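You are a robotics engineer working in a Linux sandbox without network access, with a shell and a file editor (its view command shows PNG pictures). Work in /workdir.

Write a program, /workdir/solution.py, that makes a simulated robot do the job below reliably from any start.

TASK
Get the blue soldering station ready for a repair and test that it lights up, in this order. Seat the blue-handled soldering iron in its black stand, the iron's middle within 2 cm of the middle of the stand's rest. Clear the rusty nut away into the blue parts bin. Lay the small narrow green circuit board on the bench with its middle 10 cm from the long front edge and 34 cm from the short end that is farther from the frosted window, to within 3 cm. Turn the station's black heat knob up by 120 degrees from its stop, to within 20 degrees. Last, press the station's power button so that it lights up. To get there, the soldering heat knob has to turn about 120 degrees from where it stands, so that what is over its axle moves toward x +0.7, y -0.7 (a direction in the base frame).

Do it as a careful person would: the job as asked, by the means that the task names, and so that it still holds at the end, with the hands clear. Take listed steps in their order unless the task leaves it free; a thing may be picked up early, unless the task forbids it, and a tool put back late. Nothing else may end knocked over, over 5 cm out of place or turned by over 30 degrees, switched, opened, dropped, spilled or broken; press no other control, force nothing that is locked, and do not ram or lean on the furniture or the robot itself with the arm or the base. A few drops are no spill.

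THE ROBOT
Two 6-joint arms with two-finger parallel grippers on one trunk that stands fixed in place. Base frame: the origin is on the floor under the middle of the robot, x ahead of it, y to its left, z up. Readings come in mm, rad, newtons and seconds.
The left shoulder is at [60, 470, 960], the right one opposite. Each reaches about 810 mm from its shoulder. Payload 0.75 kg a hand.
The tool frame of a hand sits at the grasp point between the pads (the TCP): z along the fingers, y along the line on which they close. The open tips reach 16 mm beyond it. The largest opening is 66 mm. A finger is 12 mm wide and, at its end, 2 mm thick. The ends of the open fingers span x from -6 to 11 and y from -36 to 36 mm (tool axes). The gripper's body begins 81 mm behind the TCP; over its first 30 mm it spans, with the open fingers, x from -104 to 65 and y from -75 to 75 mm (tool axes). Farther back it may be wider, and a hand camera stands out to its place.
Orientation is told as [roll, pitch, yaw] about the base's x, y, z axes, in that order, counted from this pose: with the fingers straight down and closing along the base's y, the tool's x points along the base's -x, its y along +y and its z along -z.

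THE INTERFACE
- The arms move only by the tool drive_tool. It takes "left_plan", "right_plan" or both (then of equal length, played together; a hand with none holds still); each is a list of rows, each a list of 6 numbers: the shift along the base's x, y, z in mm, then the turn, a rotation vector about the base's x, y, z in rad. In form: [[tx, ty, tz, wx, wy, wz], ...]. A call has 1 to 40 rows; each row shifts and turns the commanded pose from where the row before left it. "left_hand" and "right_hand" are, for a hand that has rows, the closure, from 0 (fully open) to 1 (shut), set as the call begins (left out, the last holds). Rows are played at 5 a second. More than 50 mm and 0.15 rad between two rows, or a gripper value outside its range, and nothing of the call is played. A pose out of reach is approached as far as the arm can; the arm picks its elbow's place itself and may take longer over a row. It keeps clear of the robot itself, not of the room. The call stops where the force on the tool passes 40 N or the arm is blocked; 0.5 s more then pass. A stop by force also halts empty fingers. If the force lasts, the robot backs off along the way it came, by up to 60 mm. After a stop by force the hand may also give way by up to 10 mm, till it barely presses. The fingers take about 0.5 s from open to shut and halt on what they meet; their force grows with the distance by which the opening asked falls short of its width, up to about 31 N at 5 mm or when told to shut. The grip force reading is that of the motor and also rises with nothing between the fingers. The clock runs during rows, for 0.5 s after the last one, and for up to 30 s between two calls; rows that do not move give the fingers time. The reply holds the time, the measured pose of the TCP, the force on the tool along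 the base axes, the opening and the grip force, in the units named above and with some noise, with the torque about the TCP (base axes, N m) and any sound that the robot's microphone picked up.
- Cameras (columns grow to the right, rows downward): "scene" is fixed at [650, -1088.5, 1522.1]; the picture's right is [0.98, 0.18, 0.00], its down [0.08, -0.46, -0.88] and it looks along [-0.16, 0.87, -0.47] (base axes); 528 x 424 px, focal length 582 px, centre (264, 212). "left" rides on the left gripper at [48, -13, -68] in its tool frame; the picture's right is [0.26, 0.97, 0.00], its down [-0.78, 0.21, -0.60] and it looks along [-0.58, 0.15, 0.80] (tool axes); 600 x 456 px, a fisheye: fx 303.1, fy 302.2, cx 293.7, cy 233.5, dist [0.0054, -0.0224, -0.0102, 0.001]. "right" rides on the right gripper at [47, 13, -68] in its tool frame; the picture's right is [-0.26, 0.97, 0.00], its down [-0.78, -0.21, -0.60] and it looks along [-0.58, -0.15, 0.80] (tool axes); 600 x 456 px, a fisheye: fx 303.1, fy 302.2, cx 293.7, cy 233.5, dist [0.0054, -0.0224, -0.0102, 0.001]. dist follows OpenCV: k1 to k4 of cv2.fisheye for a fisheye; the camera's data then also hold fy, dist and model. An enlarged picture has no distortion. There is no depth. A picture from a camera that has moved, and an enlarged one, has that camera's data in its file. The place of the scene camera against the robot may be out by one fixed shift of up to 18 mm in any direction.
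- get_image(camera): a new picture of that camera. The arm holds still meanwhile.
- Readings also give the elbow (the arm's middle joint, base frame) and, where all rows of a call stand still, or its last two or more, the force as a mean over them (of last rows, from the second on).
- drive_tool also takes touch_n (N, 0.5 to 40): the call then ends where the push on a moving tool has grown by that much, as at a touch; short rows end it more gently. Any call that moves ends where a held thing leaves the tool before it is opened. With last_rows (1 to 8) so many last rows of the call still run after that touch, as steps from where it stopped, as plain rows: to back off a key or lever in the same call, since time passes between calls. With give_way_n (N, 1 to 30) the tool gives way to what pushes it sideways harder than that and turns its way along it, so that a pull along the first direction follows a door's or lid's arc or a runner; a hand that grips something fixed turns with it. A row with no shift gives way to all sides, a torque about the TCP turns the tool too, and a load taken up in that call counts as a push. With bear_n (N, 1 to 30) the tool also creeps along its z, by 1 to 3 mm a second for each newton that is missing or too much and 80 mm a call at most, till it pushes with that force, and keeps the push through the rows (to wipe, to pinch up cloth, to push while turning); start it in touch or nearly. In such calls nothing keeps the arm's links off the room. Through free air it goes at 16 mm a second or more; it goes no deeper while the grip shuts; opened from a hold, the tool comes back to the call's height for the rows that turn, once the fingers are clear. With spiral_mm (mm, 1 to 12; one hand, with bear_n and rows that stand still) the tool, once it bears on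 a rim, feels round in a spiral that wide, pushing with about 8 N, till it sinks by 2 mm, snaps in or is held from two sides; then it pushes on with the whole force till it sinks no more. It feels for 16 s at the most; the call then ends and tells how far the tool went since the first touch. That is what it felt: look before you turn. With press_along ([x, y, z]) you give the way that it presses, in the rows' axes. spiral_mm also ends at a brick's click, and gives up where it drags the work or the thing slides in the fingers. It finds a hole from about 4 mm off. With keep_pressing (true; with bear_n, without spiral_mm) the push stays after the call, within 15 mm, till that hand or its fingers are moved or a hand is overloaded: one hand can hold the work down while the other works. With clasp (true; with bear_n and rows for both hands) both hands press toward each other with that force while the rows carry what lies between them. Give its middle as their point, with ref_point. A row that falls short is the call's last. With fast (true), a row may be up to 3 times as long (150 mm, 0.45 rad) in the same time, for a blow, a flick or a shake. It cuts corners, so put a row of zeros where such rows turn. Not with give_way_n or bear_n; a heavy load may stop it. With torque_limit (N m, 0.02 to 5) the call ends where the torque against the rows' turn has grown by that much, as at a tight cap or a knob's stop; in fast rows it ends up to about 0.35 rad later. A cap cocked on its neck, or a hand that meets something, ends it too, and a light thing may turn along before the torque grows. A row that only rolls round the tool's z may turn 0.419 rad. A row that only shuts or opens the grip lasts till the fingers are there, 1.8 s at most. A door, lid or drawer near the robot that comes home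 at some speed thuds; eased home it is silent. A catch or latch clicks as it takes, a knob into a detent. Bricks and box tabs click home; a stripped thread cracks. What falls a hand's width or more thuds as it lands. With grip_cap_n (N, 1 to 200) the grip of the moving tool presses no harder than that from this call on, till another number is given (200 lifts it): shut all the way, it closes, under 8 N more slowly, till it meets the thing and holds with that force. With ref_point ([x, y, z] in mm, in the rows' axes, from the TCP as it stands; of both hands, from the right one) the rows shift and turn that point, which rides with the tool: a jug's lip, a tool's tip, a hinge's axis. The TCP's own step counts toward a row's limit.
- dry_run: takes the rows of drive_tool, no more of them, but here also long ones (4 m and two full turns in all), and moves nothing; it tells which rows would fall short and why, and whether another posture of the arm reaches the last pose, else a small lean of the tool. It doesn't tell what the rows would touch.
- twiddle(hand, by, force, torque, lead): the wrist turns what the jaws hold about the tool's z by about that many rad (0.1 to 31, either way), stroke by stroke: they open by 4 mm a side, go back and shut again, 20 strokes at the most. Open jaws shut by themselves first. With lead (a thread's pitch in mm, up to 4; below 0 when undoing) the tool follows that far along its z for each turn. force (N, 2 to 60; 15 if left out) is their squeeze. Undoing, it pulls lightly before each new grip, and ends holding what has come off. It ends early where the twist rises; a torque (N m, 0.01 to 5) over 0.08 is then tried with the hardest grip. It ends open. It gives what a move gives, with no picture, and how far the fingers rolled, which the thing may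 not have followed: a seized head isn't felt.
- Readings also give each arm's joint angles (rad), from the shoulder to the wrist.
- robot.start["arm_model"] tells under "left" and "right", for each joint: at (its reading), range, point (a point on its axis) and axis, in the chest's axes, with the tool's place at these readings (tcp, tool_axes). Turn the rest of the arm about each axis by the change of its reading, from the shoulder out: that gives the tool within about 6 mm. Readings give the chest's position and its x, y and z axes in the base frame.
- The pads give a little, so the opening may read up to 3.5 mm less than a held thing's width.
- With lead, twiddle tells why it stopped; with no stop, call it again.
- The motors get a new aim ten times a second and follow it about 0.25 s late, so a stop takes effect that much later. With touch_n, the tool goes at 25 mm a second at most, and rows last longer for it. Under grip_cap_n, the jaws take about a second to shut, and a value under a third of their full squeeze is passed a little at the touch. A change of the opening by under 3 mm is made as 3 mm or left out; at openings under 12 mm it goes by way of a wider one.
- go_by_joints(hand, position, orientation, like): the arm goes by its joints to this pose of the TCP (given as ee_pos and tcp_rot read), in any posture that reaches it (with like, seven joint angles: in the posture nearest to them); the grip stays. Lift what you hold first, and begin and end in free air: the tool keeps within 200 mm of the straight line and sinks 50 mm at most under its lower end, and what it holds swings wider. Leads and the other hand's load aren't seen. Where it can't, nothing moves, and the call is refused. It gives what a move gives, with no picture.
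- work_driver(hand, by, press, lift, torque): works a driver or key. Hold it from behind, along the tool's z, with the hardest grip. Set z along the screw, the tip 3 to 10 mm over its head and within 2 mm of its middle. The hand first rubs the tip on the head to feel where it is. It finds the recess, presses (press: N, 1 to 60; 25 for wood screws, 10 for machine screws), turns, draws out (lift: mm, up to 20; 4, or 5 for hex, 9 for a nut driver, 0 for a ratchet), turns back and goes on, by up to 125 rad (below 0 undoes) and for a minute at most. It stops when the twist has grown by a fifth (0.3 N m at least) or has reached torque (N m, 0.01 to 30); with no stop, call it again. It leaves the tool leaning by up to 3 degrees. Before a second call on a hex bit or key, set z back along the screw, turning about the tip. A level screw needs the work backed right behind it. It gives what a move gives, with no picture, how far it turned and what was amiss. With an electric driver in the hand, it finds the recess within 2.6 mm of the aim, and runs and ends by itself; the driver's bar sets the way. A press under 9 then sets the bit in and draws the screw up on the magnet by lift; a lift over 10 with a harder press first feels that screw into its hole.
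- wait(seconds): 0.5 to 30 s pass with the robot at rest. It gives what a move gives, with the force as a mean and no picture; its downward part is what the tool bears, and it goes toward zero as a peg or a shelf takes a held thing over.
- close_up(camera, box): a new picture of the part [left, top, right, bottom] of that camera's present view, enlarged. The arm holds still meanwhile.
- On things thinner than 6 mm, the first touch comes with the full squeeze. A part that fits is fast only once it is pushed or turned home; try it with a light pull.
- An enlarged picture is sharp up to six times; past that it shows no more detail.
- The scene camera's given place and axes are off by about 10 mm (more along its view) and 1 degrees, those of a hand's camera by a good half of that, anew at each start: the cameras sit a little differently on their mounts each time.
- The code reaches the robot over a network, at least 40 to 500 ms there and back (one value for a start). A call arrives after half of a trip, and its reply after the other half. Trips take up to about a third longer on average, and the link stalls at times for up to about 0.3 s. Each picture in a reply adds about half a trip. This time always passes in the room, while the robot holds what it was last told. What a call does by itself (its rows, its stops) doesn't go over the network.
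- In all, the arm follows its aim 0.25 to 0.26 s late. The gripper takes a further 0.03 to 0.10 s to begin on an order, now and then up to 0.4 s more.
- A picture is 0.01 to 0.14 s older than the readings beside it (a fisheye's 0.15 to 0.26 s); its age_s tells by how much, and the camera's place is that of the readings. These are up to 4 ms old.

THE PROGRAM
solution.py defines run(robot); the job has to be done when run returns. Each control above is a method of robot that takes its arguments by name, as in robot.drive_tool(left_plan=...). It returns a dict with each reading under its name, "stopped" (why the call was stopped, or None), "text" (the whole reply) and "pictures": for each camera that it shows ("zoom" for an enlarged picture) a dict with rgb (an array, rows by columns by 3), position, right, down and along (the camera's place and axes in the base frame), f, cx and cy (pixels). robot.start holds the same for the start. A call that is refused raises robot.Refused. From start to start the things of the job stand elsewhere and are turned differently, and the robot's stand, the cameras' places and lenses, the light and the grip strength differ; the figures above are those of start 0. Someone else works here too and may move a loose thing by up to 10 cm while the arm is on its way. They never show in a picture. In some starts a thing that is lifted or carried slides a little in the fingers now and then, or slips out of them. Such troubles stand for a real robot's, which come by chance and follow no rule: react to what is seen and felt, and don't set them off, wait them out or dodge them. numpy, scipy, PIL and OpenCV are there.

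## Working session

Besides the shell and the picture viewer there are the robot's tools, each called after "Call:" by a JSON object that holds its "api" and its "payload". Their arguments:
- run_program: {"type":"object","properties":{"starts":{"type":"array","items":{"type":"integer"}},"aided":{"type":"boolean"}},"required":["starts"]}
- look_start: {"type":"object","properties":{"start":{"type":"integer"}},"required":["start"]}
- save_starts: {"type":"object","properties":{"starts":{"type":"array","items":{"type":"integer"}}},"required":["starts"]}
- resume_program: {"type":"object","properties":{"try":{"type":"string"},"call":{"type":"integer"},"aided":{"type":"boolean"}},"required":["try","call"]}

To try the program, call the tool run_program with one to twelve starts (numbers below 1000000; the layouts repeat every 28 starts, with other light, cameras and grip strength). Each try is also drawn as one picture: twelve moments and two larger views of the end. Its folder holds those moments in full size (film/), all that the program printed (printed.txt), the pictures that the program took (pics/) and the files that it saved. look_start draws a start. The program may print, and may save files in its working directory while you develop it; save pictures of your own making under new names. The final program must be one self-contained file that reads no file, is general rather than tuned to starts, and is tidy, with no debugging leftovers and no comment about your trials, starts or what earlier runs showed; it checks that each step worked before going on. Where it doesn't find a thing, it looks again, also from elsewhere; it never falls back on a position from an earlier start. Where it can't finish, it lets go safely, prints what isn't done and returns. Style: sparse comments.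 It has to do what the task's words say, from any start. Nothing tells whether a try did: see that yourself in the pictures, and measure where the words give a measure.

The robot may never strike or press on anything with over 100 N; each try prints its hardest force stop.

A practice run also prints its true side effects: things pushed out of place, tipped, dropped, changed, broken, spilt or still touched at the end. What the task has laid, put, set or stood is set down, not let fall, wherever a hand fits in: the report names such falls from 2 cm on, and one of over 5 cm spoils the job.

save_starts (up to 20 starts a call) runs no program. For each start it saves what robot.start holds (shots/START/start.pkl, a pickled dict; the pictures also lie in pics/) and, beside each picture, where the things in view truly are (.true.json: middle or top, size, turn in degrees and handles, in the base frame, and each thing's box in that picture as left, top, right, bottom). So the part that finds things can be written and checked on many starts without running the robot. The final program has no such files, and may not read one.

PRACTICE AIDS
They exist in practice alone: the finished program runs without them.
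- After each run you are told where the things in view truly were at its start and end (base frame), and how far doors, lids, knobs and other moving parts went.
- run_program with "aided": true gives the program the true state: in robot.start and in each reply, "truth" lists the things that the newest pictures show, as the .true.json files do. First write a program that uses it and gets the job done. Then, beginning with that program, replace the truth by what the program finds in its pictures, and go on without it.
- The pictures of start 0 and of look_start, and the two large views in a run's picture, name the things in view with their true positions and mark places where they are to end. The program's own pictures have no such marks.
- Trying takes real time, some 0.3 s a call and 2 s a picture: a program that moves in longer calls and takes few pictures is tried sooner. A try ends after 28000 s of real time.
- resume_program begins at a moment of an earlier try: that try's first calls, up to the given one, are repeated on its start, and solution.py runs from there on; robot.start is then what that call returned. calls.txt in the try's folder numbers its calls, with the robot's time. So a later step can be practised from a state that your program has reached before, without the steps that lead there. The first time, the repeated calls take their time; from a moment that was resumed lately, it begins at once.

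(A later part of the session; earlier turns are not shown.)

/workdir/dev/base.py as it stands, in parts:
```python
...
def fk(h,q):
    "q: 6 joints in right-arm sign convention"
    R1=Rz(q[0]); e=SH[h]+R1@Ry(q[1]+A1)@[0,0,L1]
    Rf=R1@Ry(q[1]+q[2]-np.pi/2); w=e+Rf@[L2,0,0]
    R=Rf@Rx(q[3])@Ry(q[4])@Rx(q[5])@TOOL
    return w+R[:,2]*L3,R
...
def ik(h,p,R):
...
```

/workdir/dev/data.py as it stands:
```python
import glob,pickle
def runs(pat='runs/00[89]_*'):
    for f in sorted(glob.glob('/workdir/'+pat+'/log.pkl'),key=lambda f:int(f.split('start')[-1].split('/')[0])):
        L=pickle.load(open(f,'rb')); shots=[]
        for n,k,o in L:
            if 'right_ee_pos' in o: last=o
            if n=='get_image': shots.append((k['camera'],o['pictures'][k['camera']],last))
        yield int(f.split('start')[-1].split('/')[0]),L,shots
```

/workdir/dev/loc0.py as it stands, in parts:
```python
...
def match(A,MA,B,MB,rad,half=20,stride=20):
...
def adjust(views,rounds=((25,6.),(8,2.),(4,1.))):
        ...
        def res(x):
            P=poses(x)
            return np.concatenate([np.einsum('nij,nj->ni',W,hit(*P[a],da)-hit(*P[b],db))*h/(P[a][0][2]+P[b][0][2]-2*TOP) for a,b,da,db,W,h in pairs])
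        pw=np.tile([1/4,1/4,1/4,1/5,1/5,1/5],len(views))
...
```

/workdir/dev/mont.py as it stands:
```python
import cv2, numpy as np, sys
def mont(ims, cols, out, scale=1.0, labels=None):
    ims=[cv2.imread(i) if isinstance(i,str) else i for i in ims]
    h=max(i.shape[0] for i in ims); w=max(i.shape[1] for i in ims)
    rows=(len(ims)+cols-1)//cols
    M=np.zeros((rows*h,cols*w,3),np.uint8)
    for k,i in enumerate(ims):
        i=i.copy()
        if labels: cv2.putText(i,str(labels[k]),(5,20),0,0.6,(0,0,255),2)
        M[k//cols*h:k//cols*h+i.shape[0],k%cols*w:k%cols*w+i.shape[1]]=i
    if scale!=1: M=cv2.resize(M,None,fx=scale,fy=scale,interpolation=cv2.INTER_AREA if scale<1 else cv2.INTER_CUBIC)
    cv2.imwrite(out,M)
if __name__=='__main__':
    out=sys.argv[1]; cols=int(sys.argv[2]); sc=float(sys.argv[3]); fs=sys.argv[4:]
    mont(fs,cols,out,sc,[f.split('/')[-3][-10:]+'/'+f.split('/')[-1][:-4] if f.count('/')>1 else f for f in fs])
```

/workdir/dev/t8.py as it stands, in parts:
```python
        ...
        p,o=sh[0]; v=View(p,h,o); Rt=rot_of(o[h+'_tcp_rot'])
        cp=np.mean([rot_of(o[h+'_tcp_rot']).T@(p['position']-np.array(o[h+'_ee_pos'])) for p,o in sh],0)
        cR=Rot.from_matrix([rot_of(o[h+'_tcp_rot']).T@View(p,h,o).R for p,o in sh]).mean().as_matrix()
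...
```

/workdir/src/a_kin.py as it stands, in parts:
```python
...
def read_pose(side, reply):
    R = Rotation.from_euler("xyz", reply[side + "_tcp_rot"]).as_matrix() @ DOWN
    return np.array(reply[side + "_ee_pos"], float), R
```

View /workdir/dev/a.png

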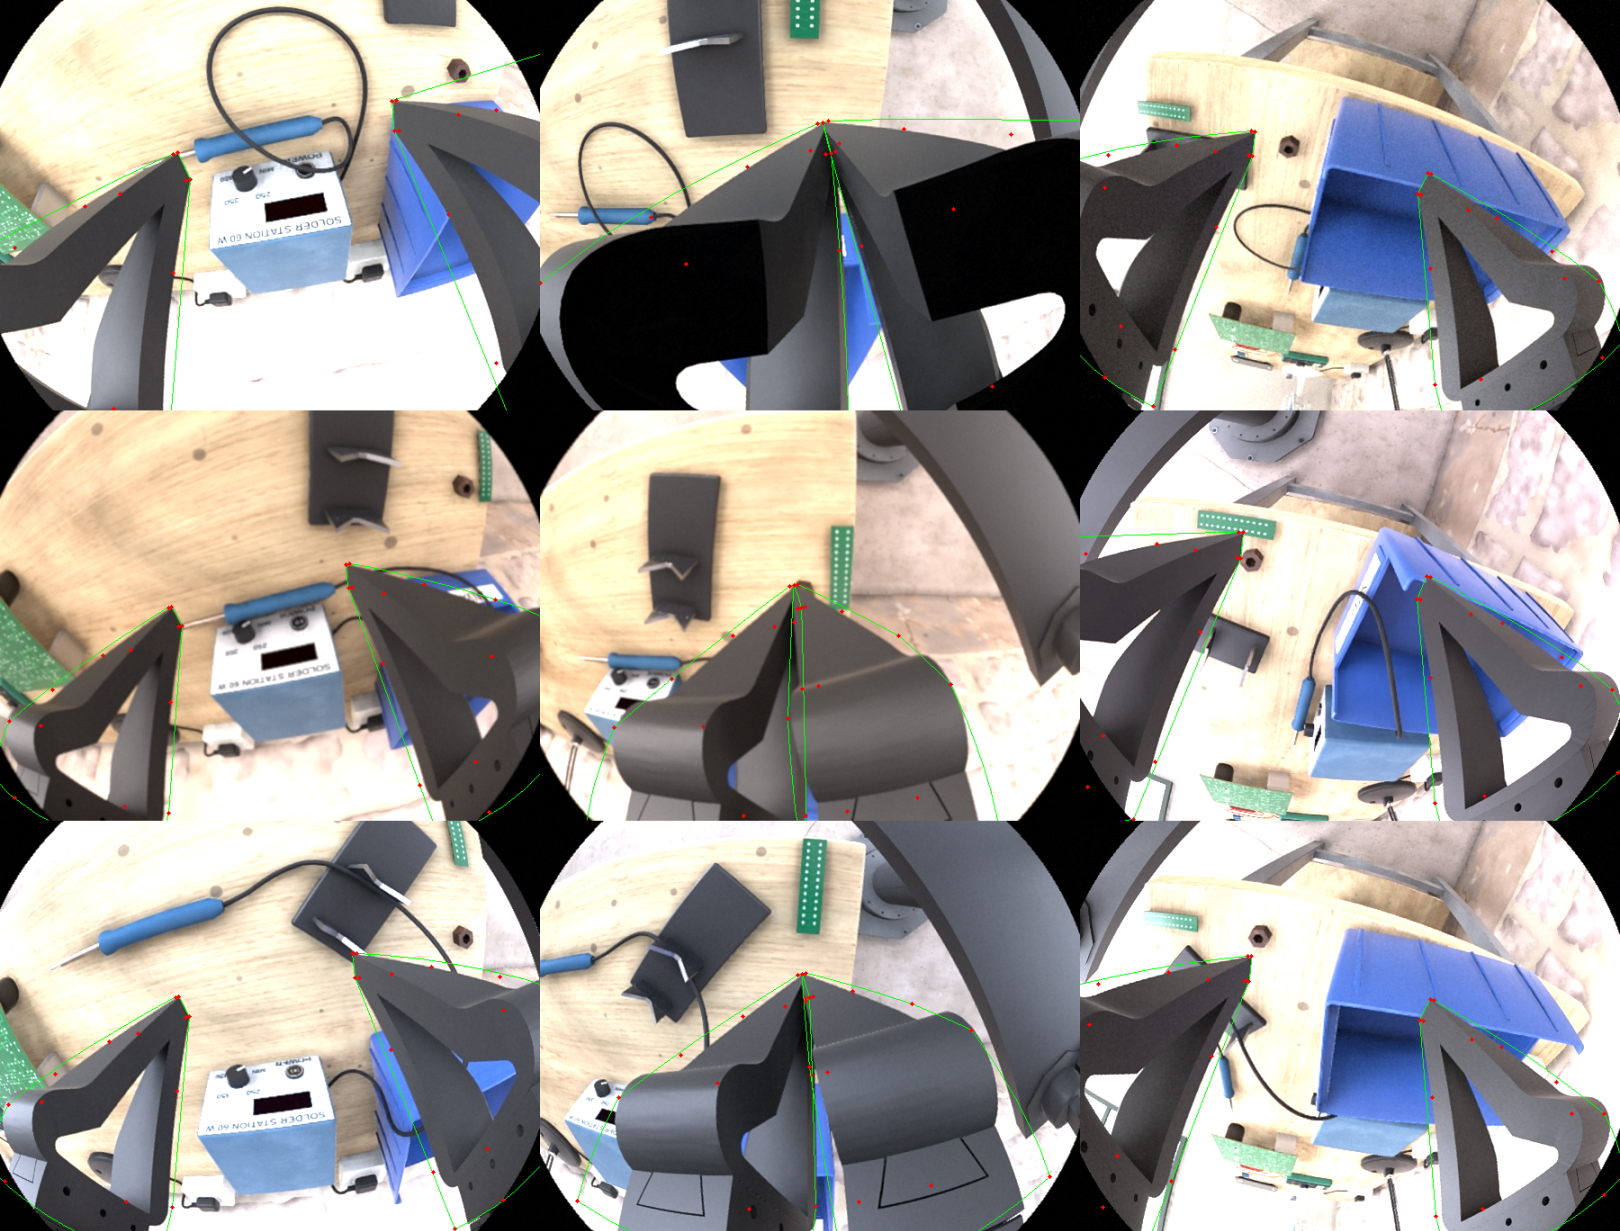

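```bash
cd /workdir; cat > src/b_view.py <<'EOF'


# ---------------------------------------------------------------- cameras

# Cross-sections of a finger in the tool frame: z, x from, x to, y from, y to (y counted from the pad).
FINGER = np.array([[16, -0.4, 9.5, 0, 1.5], [-32, -17, 18.5, 4.2, 23.4], [-52, -27, 27.5, 6, 26], [-70, -27, 27, 7.5, 26]])
FINGERTIP = np.array([[15.1, 14.5, -14], [9.5, 0.2, 16], [-0.4, 0, 16], [-10.6, 2.6, -14]])
MAP_ORIGIN, MAP_SIZE = np.array([120.0, -620.0]), (800, 900)


def blur(image, sigma):
    return cv2.GaussianBlur(np.asarray(image, np.float32), (0, 0), sigma)


def morph(mask, op, size):
    kernel = cv2.getStructuringElement(cv2.MORPH_ELLIPSE, (size, size))
    return cv2.morphologyEx(mask.astype(np.uint8), op, kernel) > 0


def wire(corners, n=5):
    """Points along all lines between the corners, since a fisheye bends them."""
    return np.concatenate([np.linspace(a, b, n) for a, b in itertools.combinations(np.asarray(corners, float), 2)])


class Camera:
    """A hand's fisheye: its lens, its place on the hand and the colour in which it sees the bench."""

    def __init__(self, picture, tool):
        self.f = np.array([picture["f"], picture["fy"]])
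        self.centre = np.array([picture["cx"], picture["cy"]])
        self.angle = np.linspace(0, 1.45, 300)
        self.radius = self.angle * np.polyval([*picture["dist"][::-1], 1], self.angle**2)
        height, width = picture["rgb"].shape[:2]
        grid = np.dstack(np.meshgrid(np.arange(width), np.arange(height)))
        self.disc = np.linalg.norm((grid - self.centre) / self.f, axis=2) < 1.02
        axes = Rotation.from_matrix(np.c_[picture["right"], picture["down"], picture["along"]]).as_matrix()
        self.p, self.R = tool[1].T @ (picture["position"] - tool[0]), tool[1].T @ axes
        self.tint = None

    def pixel(self, X):
        r = np.hypot(X[..., 0], X[..., 1]) + 1e-9
        scale = np.interp(np.arctan2(r, X[..., 2]), self.angle, self.radius, right=4) / r
        return self.centre + self.f * X[..., :2] * scale[..., None]

    def ray(self, pixel):
        xy = (pixel - self.centre) / self.f
        r = np.linalg.norm(xy, axis=-1, keepdims=True) + 1e-9
        angle = np.interp(r, self.radius, self.angle)
        return np.concatenate([np.sin(angle) * xy / r, np.cos(angle)], -1)

    def calibrate(self, images, gap):
        """Fit the mount to the open fingers, the only thing that is dark in all the images."""
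        light = np.max([blur(image.max(2), 0.7) for image in images], 0)
        level = (np.percentile(light[100:330, 100:500], 10) + np.median(light[100:200, 200:400])) / 2
        dark = np.zeros(light.shape, np.uint8)
        dark[40:330, 60:540] = morph(light < level, cv2.MORPH_OPEN, 3)[40:330, 60:540]
        contours = sorted(cv2.findContours(dark, cv2.RETR_EXTERNAL, cv2.CHAIN_APPROX_NONE)[0], key=cv2.contourArea)[-2:]
        tips = []
        for contour, s in zip(sorted((c[:, 0] for c in contours), key=lambda c: c[:, 0].mean()), (-1, 1)):
            apex = contour[np.argmax(contour @ [-s, -0.9])]
            model = (FINGERTIP + [0, gap / 2, 0]) * [1, s, 1]
            model = np.array([np.interp(np.linspace(0, 3, 10), range(4), axis) for axis in model.T]).T
            tips.append((contour[np.linalg.norm(contour - apex, axis=1) < 62], model))

        def mount(x):
            return self.p + x[:3], Rotation.from_rotvec(x[3:] / 100).as_matrix() @ self.R

        def misfit(x):
            p, R = mount(x)
            out = []
            for seen, model in tips:
                line = self.pixel((model - p) @ R)
                step, off = np.diff(line, axis=0), seen[:, None] - line[:-1]
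                off = off - np.clip((off * step).sum(-1) / (step**2).sum(-1), 0, 1)[..., None] * step
                signed = np.linalg.norm(off, axis=-1) * np.sign(off[..., 0] * step[:, 1] - off[..., 1] * step[:, 0])
                out.append(signed[np.arange(len(seen)), np.abs(signed).argmin(1)])
            return np.concatenate(out + [x[:3] * 0.6, x[3:] * 3])

        fit = least_squares(misfit, least_squares(misfit, np.zeros(6)).x, loss="soft_l1")
        if len(tips) < 2 or np.median(np.abs(fit.fun)) > 1:
            return False
        self.p, self.R = mount(fit.x)
        return True

    def learn_tint(self, images):
        rgb = np.concatenate([blur(image, 1.5)[self.disc][::7] for image in images]) + 2
        rgb = rgb[rgb[:, 1] > 0.6 * np.percentile(rgb[:, 1], 90)]
        chroma = np.log(rgb[:, [0, 2]] / rgb[:, [1]])
        warmth = chroma[:, 0] - chroma[:, 1]
        self.tint = np.median(chroma[warmth > np.percentile(warmth, 75)], 0)
        for _ in range(5):
            self.tint = np.median(chroma[np.linalg.norm(chroma - self.tint, axis=1) < 0.08], 0)

    def fingers(self, gap):
        mask = np.zeros(self.disc.shape, np.uint8)
        for s, k in itertools.product((-1, 1), range(len(FINGER) - 1)):
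            corners = [(x, s * (gap / 2 + y), c[0]) for c in FINGER[k:k + 2] for x in c[1:3] for y in c[3:5]]
            outline = cv2.convexHull(self.pixel((wire(corners) - self.p) @ self.R).astype(np.int32))
            cv2.fillConvexPoly(mask, outline, 1)
        return morph(mask, cv2.MORPH_DILATE, 9)


class View:
    """A picture with its colours told relative to the bench's wood, and the pose it was taken from."""

    def __init__(self, side, camera, image, q, gap, offset):
        self.side, self.camera, self.image, self.q, self.gap = side, camera, image, q, gap
        rgb = blur(image, 0.8) + 2
        self.red, self.blue = np.moveaxis(np.log(rgb[..., [0, 2]] / rgb[..., [1]]) - camera.tint, 2, 0).astype(np.float32)
        woody = (np.abs(blur(self.red, 1.5)) < 0.09) & (np.abs(blur(self.blue, 1.5)) < 0.11) & camera.disc
        fingers = camera.fingers(gap)
        sample = rgb[..., 1][woody & ~fingers]
        self.light = np.log(rgb[..., 1] / (np.median(sample) if len(sample) > 2000 else 150))
        self.wood = woody & (self.light > -0.6)
        self.seen = camera.disc & ~(fingers & ~morph(self.wood, cv2.MORPH_OPEN, 5))
        self.place(offset)

    def pose(self, offset):
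        p, R = fk(self.side, self.q + offset)
        return p + R @ self.camera.p, R @ self.camera.R

    def place(self, offset):
        self.offset = offset
        self.p, self.R = self.pose(offset)

    def pixel(self, X):
        return self.camera.pixel((X - self.p) @ self.R)

    def sample(self, image, X):
        """Values of the image where the points X appear; zero outside the picture."""
        px = np.rint(self.pixel(X)).astype(int)
        x, y = px[..., 0], px[..., 1]
        inside = (x >= 0) & (y >= 0) & (x < image.shape[1]) & (y < image.shape[0])
        return image[y * inside, x * inside] * inside

    def grain(self):
        """The wood's grain seen from above at 1 mm a pixel, and how well each pixel is seen."""
        axes = [MAP_ORIGIN[i] + np.arange(1.5, MAP_SIZE[i], 4) for i in (0, 1)]
        X = np.dstack(np.meshgrid(*axes, [TOP]))
        px = cv2.resize(self.pixel(X).astype(np.float32), MAP_SIZE)
        footprint = ((X - self.p) ** 2).sum(-1) / (self.p[2] - TOP) / self.camera.f[0]
        footprint = cv2.resize(footprint.astype(np.float32), MAP_SIZE)
        thin = self.light < cv2.morphologyEx(self.light, cv2.MORPH_CLOSE, np.ones((7, 7))) - 0.35
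        clean = morph(self.wood & self.seen & ~thin, cv2.MORPH_ERODE, 7).astype(np.uint8)
        mask = (cv2.remap(clean, px, None, cv2.INTER_NEAREST) * (footprint < 3)).astype(np.float32)
        flat = cv2.remap(self.light, px, None, cv2.INTER_LINEAR) * mask
        fine, coarse = (blur(flat, s) / (blur(mask, s) + 1e-4) for s in (1, 4))
        return np.clip((fine - coarse) * mask, -0.05, 0.05), mask / np.maximum(footprint, 0.7) ** 2


def match_grain(first, second, reach, half=20):
    """Patches of the first grain found again in the second: places in both, and the weight of the match."""
    shared = cv2.blur(((first[1] > 0) & (second[1] > 0)).astype(np.float32), (2 * half + 1,) * 2)
    m, found = half + reach + 1, []
    for y, x in np.argwhere(shared[m:-m:half, m:-m:half] > 0.55) * half + m:
        score = cv2.matchTemplate(second[0][y - m:y + m + 1, x - m:x + m + 1],
                                  first[0][y - half:y + half + 1, x - half:x + half + 1], cv2.TM_CCOEFF_NORMED)
        _, best, _, (i, j) = cv2.minMaxLoc(score[1:-1, 1:-1])
        n = score[j:j + 3, i:i + 3].astype(float)
        twist = (n[2, 2] + n[0, 0] - n[0, 2] - n[2, 0]) / 4
        sharp = -np.array([[n[1, 2] + n[1, 0] - 2 * best, twist], [twist, n[2, 1] + n[0, 1] - 2 * best]])
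        if best > 0.4 and n.max() <= best and np.linalg.det(sharp) > 1e-5:
            shift = np.clip(np.linalg.solve(sharp, [n[1, 2] - n[1, 0], n[2, 1] - n[0, 1]]) / 2, -1, 1) + [i - reach, j - reach]
            weight = np.linalg.cholesky(sharp * 6 / (1.05 - best)).T
            found.append([*(MAP_ORIGIN + [x, y]), *(MAP_ORIGIN + [x, y] + shift), *weight.ravel()])
    found = np.reshape(found, (-1, 8))
    return found[:, :2], found[:, 2:4], found[:, 4:].reshape(-1, 2, 2)


def align(views, cov, reaches, bench=None):
    """Find the joint offsets at which the views' grain agrees, with each other or with the bench's map.

    Returns their covariance and the share of patches that agree."""
    prior = np.concatenate([view.offset for view in views])
    x, info = prior.copy(), np.linalg.inv(cov)

    def rays(view, xy):
        return (np.c_[xy, np.full(len(xy), TOP)] - view.p) @ view.R

    def land(pose, ray):
        ray = ray @ pose[1].T
        return pose[0][:2] + ray[:, :2] * (TOP - pose[0][2]) / ray[:, 2:]

    def misfit(x):
        poses = [view.pose(offset) for view, offset in zip(views, x.reshape(-1, 6))]
        out = []
        for a, b, ray_a, ray_b, weight in links:
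            gap = land(poses[a], ray_a) - (land(poses[b], ray_b) if b is not None else ray_b)
            scale = np.mean([(views[k].p[2] - TOP) / (poses[k][0][2] - TOP) for k in (a, b) if k is not None])
            out.append(np.einsum("nij,nj->ni", weight, gap) * scale)
        return np.concatenate(out)

    for reach in reaches:
        grains, links = [view.grain() for view in views], []
        for a, view in enumerate(views):
            for b in [None] if bench else range(a):
                here, there, weight = match_grain(grains[a], bench or grains[b], reach)
                links.append((a, b, rays(view, here), there if bench else rays(views[b], there), weight))
        if sum(len(link[2]) for link in links) < 8:
            return cov, 0.0
        for spread in np.geomspace(reach / 2, max(reach / 12, 0.8), 8):
            r = misfit(x)
            J = np.array([(misfit(x + e) - r).ravel() / 1e-5 for e in np.eye(len(x)) * 1e-5]).T
            trust = np.repeat(1 / (1 + (r**2).sum(1) / spread**2) ** 2, 2) / spread**2
            H = J.T @ (J * trust[:, None]) + info
            x = x - np.linalg.solve(H, J.T @ (trust * r.ravel()) + info @ (x - prior))
        for view, offset in zip(views, x.reshape(-1, 6)):
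            view.place(offset)
    return np.linalg.inv(H), np.mean(np.linalg.norm(misfit(x), axis=1) < 1.2)


def merge_grain(views):
    grains = [view.grain() for view in views]
    weight = sum(w for _, w in grains)
    return sum(g * w for g, w in grains) / (weight + 1e-6), weight
EOF
cat > dev/t12.py <<'EOF'
for f in ('a_kin','b_view'): exec(open(f'src/{f}.py').read())
import sys,time,pickle; sys.path.insert(0,'dev')
from data import runs; from truth import *
np.set_printoptions(precision=1,suppress=True,linewidth=200)
out={}
for i,L,S in runs():
    if len(sys.argv)>1 and str(i) not in sys.argv[1:]: continue
    t0=time.time(); VV={}
    for h in ('right','left'):
        sh=[(p,o) for hh,p,o in S if hh==h and o[h+'_finger_gap']>60]
        cam=Camera(L[0][2]['pictures'][h],read_pose(h,L[0][2]))
        okc=cam.calibrate([p['rgb'] for p,o in sh],66); cam.learn_tint([p['rgb'] for p,o in sh])
        VV[h]=[View(h,cam,p['rgb'],ik(h,*read_pose(h,o)),o[h+'_finger_gap'],np.zeros(6)) for p,o in sh]
        print(i,h,okc,cam.p,cam.tint*100)
    n=5; cov=np.kron(np.ones((n,n)),np.eye(6)*0.03**2)+np.eye(6*n)*0.008**2
    P,sh=align(VV['right'],cov,(25,8,4)); print('share',sh,time.time()-t0)
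    G=merge_grain(VV['right'])
    for k,v in enumerate(VV['right']): print(v.q*57.3,v.offset*1000,np.sqrt(np.diag(P))[6*k:6*k+6]*1000,fk(v.side,v.q+v.offset)[0]-fk(v.side,v.q)[0])
    for v in VV['left'][1:3]:
        P,sh=align([v],np.eye(6)*0.03**2,(45,12,4),G); print(v.q*57.3,v.offset*1000,np.sqrt(np.diag(P))*1000,fk(v.side,v.q+v.offset)[0]-fk(v.side,v.q)[0],'%.2f'%sh)
    cv2.imwrite(f'/tmp/grain{i}.png',np.clip(G[0]*2500+128,0,255).astype(np.uint8))
EOF
python3 dev/t12.py 2 4 8 10
```

```text
2 right True [ 34.3   1.8 -58.1] [ 10.1 -16.7]
2 left True [ 48.4 -10.6 -73.1] [ 12.2 -17.4]
share 0.8357314148681055 1.889289140701294
[ 43.1  13.3  51.    0.1 116.3  -1.8] [ -7.4   0.3  -4.2 -23.5  33.  -38.5] [26.9  5.9 12.9  1.2 10.7  5.4] [ 0.2 -9.5  1.2]
[ 18.2  35.   33.5   5.  102.6 -25.3] [ -6.1   0.5  -0.8 -21.   29.1 -34. ] [27.   8.  17.2  1.4 10.4  3.1] [-2.9 -8.7 -1.1]
[ 28.5  37.5  35.8   6.2  86.2 -15.8] [ -5.5   0.8  -2.8 -21.7  31.1 -34. ] [26.8  7.9 16.8  1.5  9.8  3.1] [-1.1 -9.1 -2. ]
[ 42.   36.6  34.2  -0.2 116.3  -3.2] [ -6.1   0.5  -2.4 -22.4  31.9 -36. ] [26.8  8.3 16.6  0.8  9.8  4. ] [ 0.1 -9.2  1.3]
[ 50.3  37.   35.9   1.3 101.2  -9. ] [ -6.   -1.5  -1.8 -20.3  33.1 -34.2] [26.9  8.5 18.   0.9 10.4  4.4] [ 1.3 -9.6  0.7]
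[-44.1  33.6  34.3  -0.1 102.6   0.8] [ -1.4  10.4 -21.7 -10.8  12.6 -15. ] [ 2.8  6.8 14.2  4.   9.2  1.7] [-1.5 -2.5  0.8] 0.79
[-58.7  35.1  39.4   9.2  88.7 -27.4] [ -3.7  18.2 -36.2  -4.6  22.5 -13.3] [1.7 3.7 7.7 3.  5.3 1.2] [-1.8 -2.9  0.7] 0.69
4 right True [ 49.9  19.9 -63.8] [  9.5 -15.5]
4 left True [ 53.  -15.3 -72.6] [ 10.2 -14.4]
share 0.8449389806173726 2.2183849811553955
[ 43.2  13.4  50.7  -0.  116.3  -1.9] [ 15.3   5.4  -6.9 -52.3 -13.7  35.1] [24.9  5.6  9.7  0.9  7.9  3.4] [ 5.4  0.6 -0.1]
[ 24.4  34.4  34.6  -3.9 121.1 -22.3] [ 14.4   3.6  -4.8 -53.  -16.6  32.2] [25.   7.8 14.1  1.1  7.7  4.1] [ 4.7 -0.6 -0.2]
[ 33.8  34.1  39.3   1.5  99.7 -10.6] [ 13.8   5.7 -12.6 -52.2  -7.6  34.7] [24.9  7.1 12.7  0.7  6.8  2.6] [ 4.6 -0.5  1.1]
[ 47.8  25.8  52.2   0.6 114.    3.1] [ 14.5   5.6  -5.5 -51.8 -13.2  34.7] [24.9  6.4  9.   0.7  5.   3.2] [ 4.9  0.9 -1.5]
[ 57.2  35.5  36.4   0.  113.   -2.4] [ 14.5   5.1  -4.2 -51.9 -13.4  34. ] [25.   8.4 15.4  0.5  8.2  3.3] [ 4.   1.8 -1.3]
[-50.   31.6  36.8  -0.2 113.2  -5.3] [ 34.6  30.9 -62.4 -58.7  38.9 121.5] [ 1.5  5.2 10.6  1.8  6.8  1.2] [5.8 2.6 2.6] 0.78
[-63.4  37.   33.7   4.3 103.2 -32.2] [ 34.1  21.9 -53.6 -56.1  38.1 125.8] [0.9 4.1 7.9 1.4 4.8 0.7] [6.3 3.6 3.3] 0.79
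8 right True [ 43.7  13.7 -59.4] [  9.5 -14.3]
8 left True [ 42.3 -16.2 -65.2] [ 0.1 -8.9]
share 0.7888146911519198 2.119230270385742
[ 42.8  13.3  51.5  -0.  115.9  -1.9] [ -4.1   2.8  -9.4  10.4  -3.4 -31.8] [26.2  7.  11.3  1.5  9.9  5.4] [1.3 1.5 1.4]
[ 24.3  32.8  39.3   6.7  90.5 -19.6] [ -6.4   2.4  -8.3  13.   -9.3 -31.1] [26.3  7.6 14.5  2.   8.8  3.4] [3.1 0.3 2.4]
[ 34.5  39.3  35.5   5.7  75.2 -10.7] [ -5.    2.1  -8.7  10.2  -4.1 -28.3] [26.1  8.5 17.1  2.3  9.5  3.3] [2.1 0.  2.7]
[ 47.6  36.   35.8  -0.3 100.6   2.2] [ -6.2   1.9  -8.6  12.4  -4.4 -32.1] [26.2  8.4 15.4  1.5  8.7  4. ] [2.  0.8 1.8]
[54.5 35.8 38.7  1.8 83.8 -4.8] [ -4.8   0.9  -8.1  12.5  -3.6 -29.4] [26.2  7.8 15.6  2.3  9.   4.6] [1.2 1.1 2.7]
[-38.1  32.3  35.7  -0.  113.8   6.7] [ 12.3  -5.8   3.7 -28.2  -5.3  -7.1] [1.1 2.4 5.1 1.4 3.4 0.7] [0.5 0.6 1.8] 0.86
[-51.2  35.9  35.7   0.6 107.8 -20.9] [ 10.5 -13.2  19.  -24.5 -13.8  -8.3] [0.7 1.8 3.6 1.  2.3 0.7] [0.2 0.9 1.3] 0.84
10 right True [ 53.5  15.3 -68.1] [ 16.8 -21.7]
10 left True [ 43.6  -7.  -69. ] [ 13.2 -12.5]
share 0.8128617363344052 2.408188581466675
[ 42.8  13.1  52.    0.  115.5  -2. ] [ -5.1   0.5  -3.   -6.2 -38.1  19.6] [25.1  5.6  8.7  1.   7.7  3.5] [8.  3.  0.7]
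[ 24.5  34.1  35.1  -4.  120.8 -22.4] [ -4.2   0.8  -4.   -5.9 -35.8  23.8] [25.2  7.7 13.5  1.   7.4  4. ] [ 8.1  0.1 -0.4]
[ 33.8  34.1  38.7   1.6 100.3 -10.7] [ -4.7  -1.3   1.1  -8.4 -35.6  17.3] [25.1  6.9 11.9  0.9  6.6  2.5] [8.  0.3 1.3]
[ 47.8  26.2  51.6   0.7 114.3   3.1] [ -3.5  -0.3  -1.1  -9.6 -40.6  21.9] [25.1  6.4  8.4  0.7  4.8  3.3] [ 7.9  3.8 -1.2]
[ 57.3  36.6  34.   -0.1 114.3  -2.6] [ -2.8   2.   -2.7  -9.1 -37.6  22.3] [25.1  8.  14.6  0.6  7.9  3.5] [ 6.9  5.  -0.8]
[-50.3  31.4  37.1   0.  113.3  -5. ] [  6.6  46.5 -66.7  25.6  18.   24.1] [ 1.9  6.9 14.7  2.4  9.8  1.5] [11.4 -1.4 -4.3] 0.60
[-63.6  36.8  34.2   4.6 103.7 -32.1] [  9.9  51.7 -82.3  24.7  34.9  30.5] [ 1.3  6.2 13.   1.9  8.2  1.2] [11.5 -0.9 -3.1] 0.56
```

```bash
cd /workdir; cat > dev/prep.py <<'EOF'
# localised views of the survey runs, cached
for f in ('a_kin','b_view'): exec(open(f'/workdir/src/{f}.py').read())
import sys,time,pickle,os; sys.path.insert(0,'/workdir/dev')
from data import runs; from truth import *; import mont
np.set_printoptions(precision=1,suppress=True,linewidth=200)
SD=np.array([.012,.012,.015,.04,.04,.05])
def surveys(only=None):
    cache=pickle.load(open('/workdir/dev/off.pkl','rb')) if os.path.exists('/workdir/dev/off.pkl') else {}
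    for i,L,S in runs():
        if only and i not in only: continue
        VV={}
        for h in ('right','left'):
            sh=[(p,o) for hh,p,o in S if hh==h and o[h+'_finger_gap']>60]
            cam=Camera(L[0][2]['pictures'][h],read_pose(h,L[0][2]))
            assert cam.calibrate([p['rgb'] for p,o in sh],66); cam.learn_tint([p['rgb'] for p,o in sh])
            VV[h]=[View(h,cam,p['rgb'],ik(h,*read_pose(h,o)),o[h+'_finger_gap'],np.zeros(6)) for p,o in sh]
        W=VV['right']+VV['left'][1:3]
        if i in cache:
            for v,o in zip(W,cache[i]): v.place(o)
        else:
            n=5; cov=np.kron(np.ones((n,n)),np.diag(SD**2))+np.eye(6*n)*0.004**2
            P,sh=align(VV['right'],cov,(25,8,4)); G=merge_grain(VV['right'])
            s=[align([v],np.diag(SD**2)*2,(45,12,4),G)[1] for v in VV['left'][1:3]]
            print(i,'share',sh,s,W[2].offset*1000,W[5].offset*1000,W[6].offset*1000)
            cache[i]=[v.offset for v in W]; pickle.dump(cache,open('/workdir/dev/off.pkl','wb'))
        yield i,W
EOF
cat > dev/t13.py <<'EOF'
exec(open('dev/prep.py').read())
ims=[]
for i,W in surveys():
    if i not in (2,8,10,22,24,16): continue
    for v in (W[2],W[4],W[6]):
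        r,b,l=v.red,v.blue,v.light
        im=np.full(r.shape+(3,),128,np.uint8)
        im[v.wood]=(170,200,230)
        im[(l<-0.6)&(np.abs(r+0.1)<0.2)&(np.abs(b-0.16)<0.25)]=(0,0,0)
        im[(r<-0.35)&(b<0.1)]=(0,200,0)
        im[(r<-0.3)&(b>0.28)]=(255,200,0)
        im[(b>0.75)]=(255,0,0)
        im[(r>0.1)&(l<-0.6)&(b<0.2)]=(0,0,255)
        im[(l>-0.2)&(np.abs(r+0.12)<0.08)&(b>0.12)&(b<0.3)]=(255,255,255)
        im[~v.seen]=(60,0,60)
        ims.append(im)
mont.mont(ims,6,'dev/a.png',0.55)
EOF
python3 dev/t13.py
```

```text
2 share 0.82 [np.float64(0.7195121951219512), np.float64(0.6979166666666666)] [ -0.7   1.7  -5.2 -22.1  32.4 -33. ] [ -4.3  -2.3  -4.3  -6.1  11.2 -19.3] [ -5.    3.8 -13.2  -4.5  15.9 -20.2]
4 share 0.8475783475783476 [np.float64(0.4672897196261682), np.float64(0.42276422764227645)] [  1.    4.3 -10.1 -52.4  -8.9  34.9] [ 49.8  22.7 -30.4 -72.   -3.2 144.7] [ 47.1  15.6 -37.6 -66.   13.3 151.6]
6 share 0.7944630872483222 [np.float64(0.7311827956989247), np.float64(0.6639344262295082)] [ -1.    3.1 -11.4   0.2  11.3   4.3] [ -0.5   1.9  -6.3  -3.9  11.5 -72.1] [  1.9   5.4 -14.1  -8.5  15.6 -70.6]
7 share 0.8599857853589197 [np.float64(0.8863636363636364), np.float64(0.8151260504201681)] [ 1.8  0.5  0.5 20.7 36.1 11.8] [ -1.9 -13.7  21.7   2.9  59.4 -39.1] [ -2.2 -16.4  23.    5.2  56.5 -40.8]
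8 share 0.7909698996655519 [np.float64(0.8849557522123894), np.float64(0.8450704225352113)] [ -0.7   0.3  -4.9  10.   -6.3 -28.3] [ 10.  -24.6  36.2 -26.8 -18.6 -12.7] [  8.  -28.6  47.1 -23.6 -26.3 -14.7]
10 share 0.8133074935400517 [np.float64(0.5760869565217391), np.float64(0.5037593984962406)] [ -1.3  -1.8   2.5  -8.5 -36.3  17.6] [  3.9  27.9 -32.3  26.2   1.5  17.8] [  7.9  30.1 -40.1  25.1  12.8  24.2]
13 share 0.8399280575539568 [np.float64(0.7654320987654321), np.float64(0.819047619047619)] [ -0.5   1.7  -5.2   9.5 -34.8  38.1] [-25.3 -15.4  30.2  53.9 -64.2 -22.7] [-24.4 -10.3  27.5  53.9 -64.2 -25.2]
15 share 0.7792207792207793 [np.float64(0.5480769230769231), np.float64(0.5892857142857143)] [  3.3   3.6  -8.7 -71.   25.9  23.9] [ 31.2  15.9 -25.6 -65.2  -0.1  36.8] [ 30.3  18.7 -45.8 -64.5  14.6  47.5]
16 share 0.8297397769516729 [np.float64(0.576271186440678), np.float64(0.7819548872180451)] [  0.7  -4.9   8.5  59.6  23.3 -42.7] [-54.4 -30.7  46.3  84.4   7.7 -79.2] [-50.6 -48.2  97.3  83.6 -35.  -87. ]
17 share 0.8382817435249527 [np.float64(0.6341463414634146), np.float64(0.7448979591836735)] [  0.1   1.2  -6.4 -46.8 -31.  -41.8] [ 39.   10.1 -17.7 -67.4 -15.1  76.9] [ 37.7   8.1 -29.7 -70.5  -8.5  81.9]
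19 share 0.8234836702954899 [np.float64(0.8105263157894737), np.float64(0.7424242424242424)] [ 2.7  1.7 -8.  16.8 -6.4 42.2] [-33.3 -21.   43.6  59.1 -39.2  46.2] [-32.6 -13.7  37.8  59.6 -38.4  44.9]
22 share 0.8333333333333334 [np.float64(0.7976190476190477), np.float64(0.8181818181818182)] [  2.   -0.2  -4.6  30.5 -31.5 -79.2] [ 47.2  -3.7 -11.8 -55.6  70.4  19.8] [ 46.4 -17.6  10.8 -59.3  57.   18.1]
24 share 0.8919308357348703 [np.float64(0.7701149425287356), np.float64(0.8071428571428572)] [  2.8   8.9 -15.7 -27.2  -7.2  14.9] [-27.   14.5 -14.2  64.6 -36.6 -56.7] [-27.7  26.4 -42.7  68.2 -14.  -50.6]
26 share 0.8488271068635969 [np.float64(0.5764705882352941), np.float64(0.7444444444444445)] [  0.7   0.9  -3.4   9.   17.4 -59.7] [-12.9 -21.   19.2 -19.5 -21.4 -50.7] [-14.5 -34.   59.  -17.1 -50.6 -61.3]
```

View /workdir/dev/a.png

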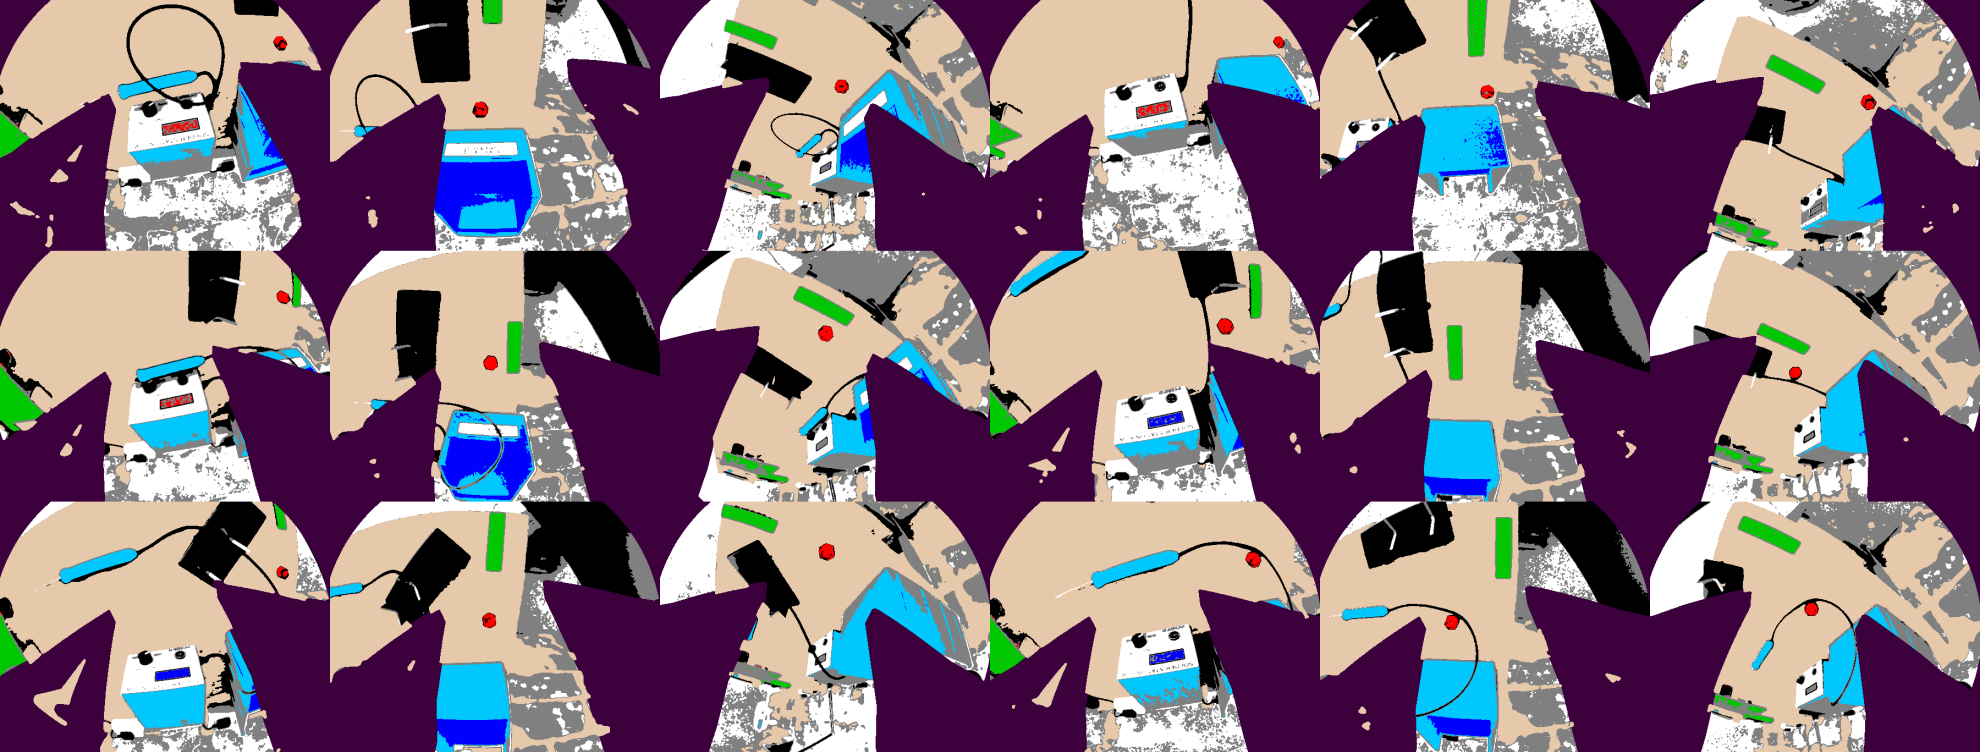

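```bash
cd /workdir; P=runs/006_start0/pics; python3 dev/mont.py dev/a.png 3 1 $P/012_right.png $P/017_right.png $P/021_right.png $P/026_right.png $P/028_right.png $P/034_right.png $P/040_right.png $P/046_right.png $P/048_right.png
```

```text
(no output)
```

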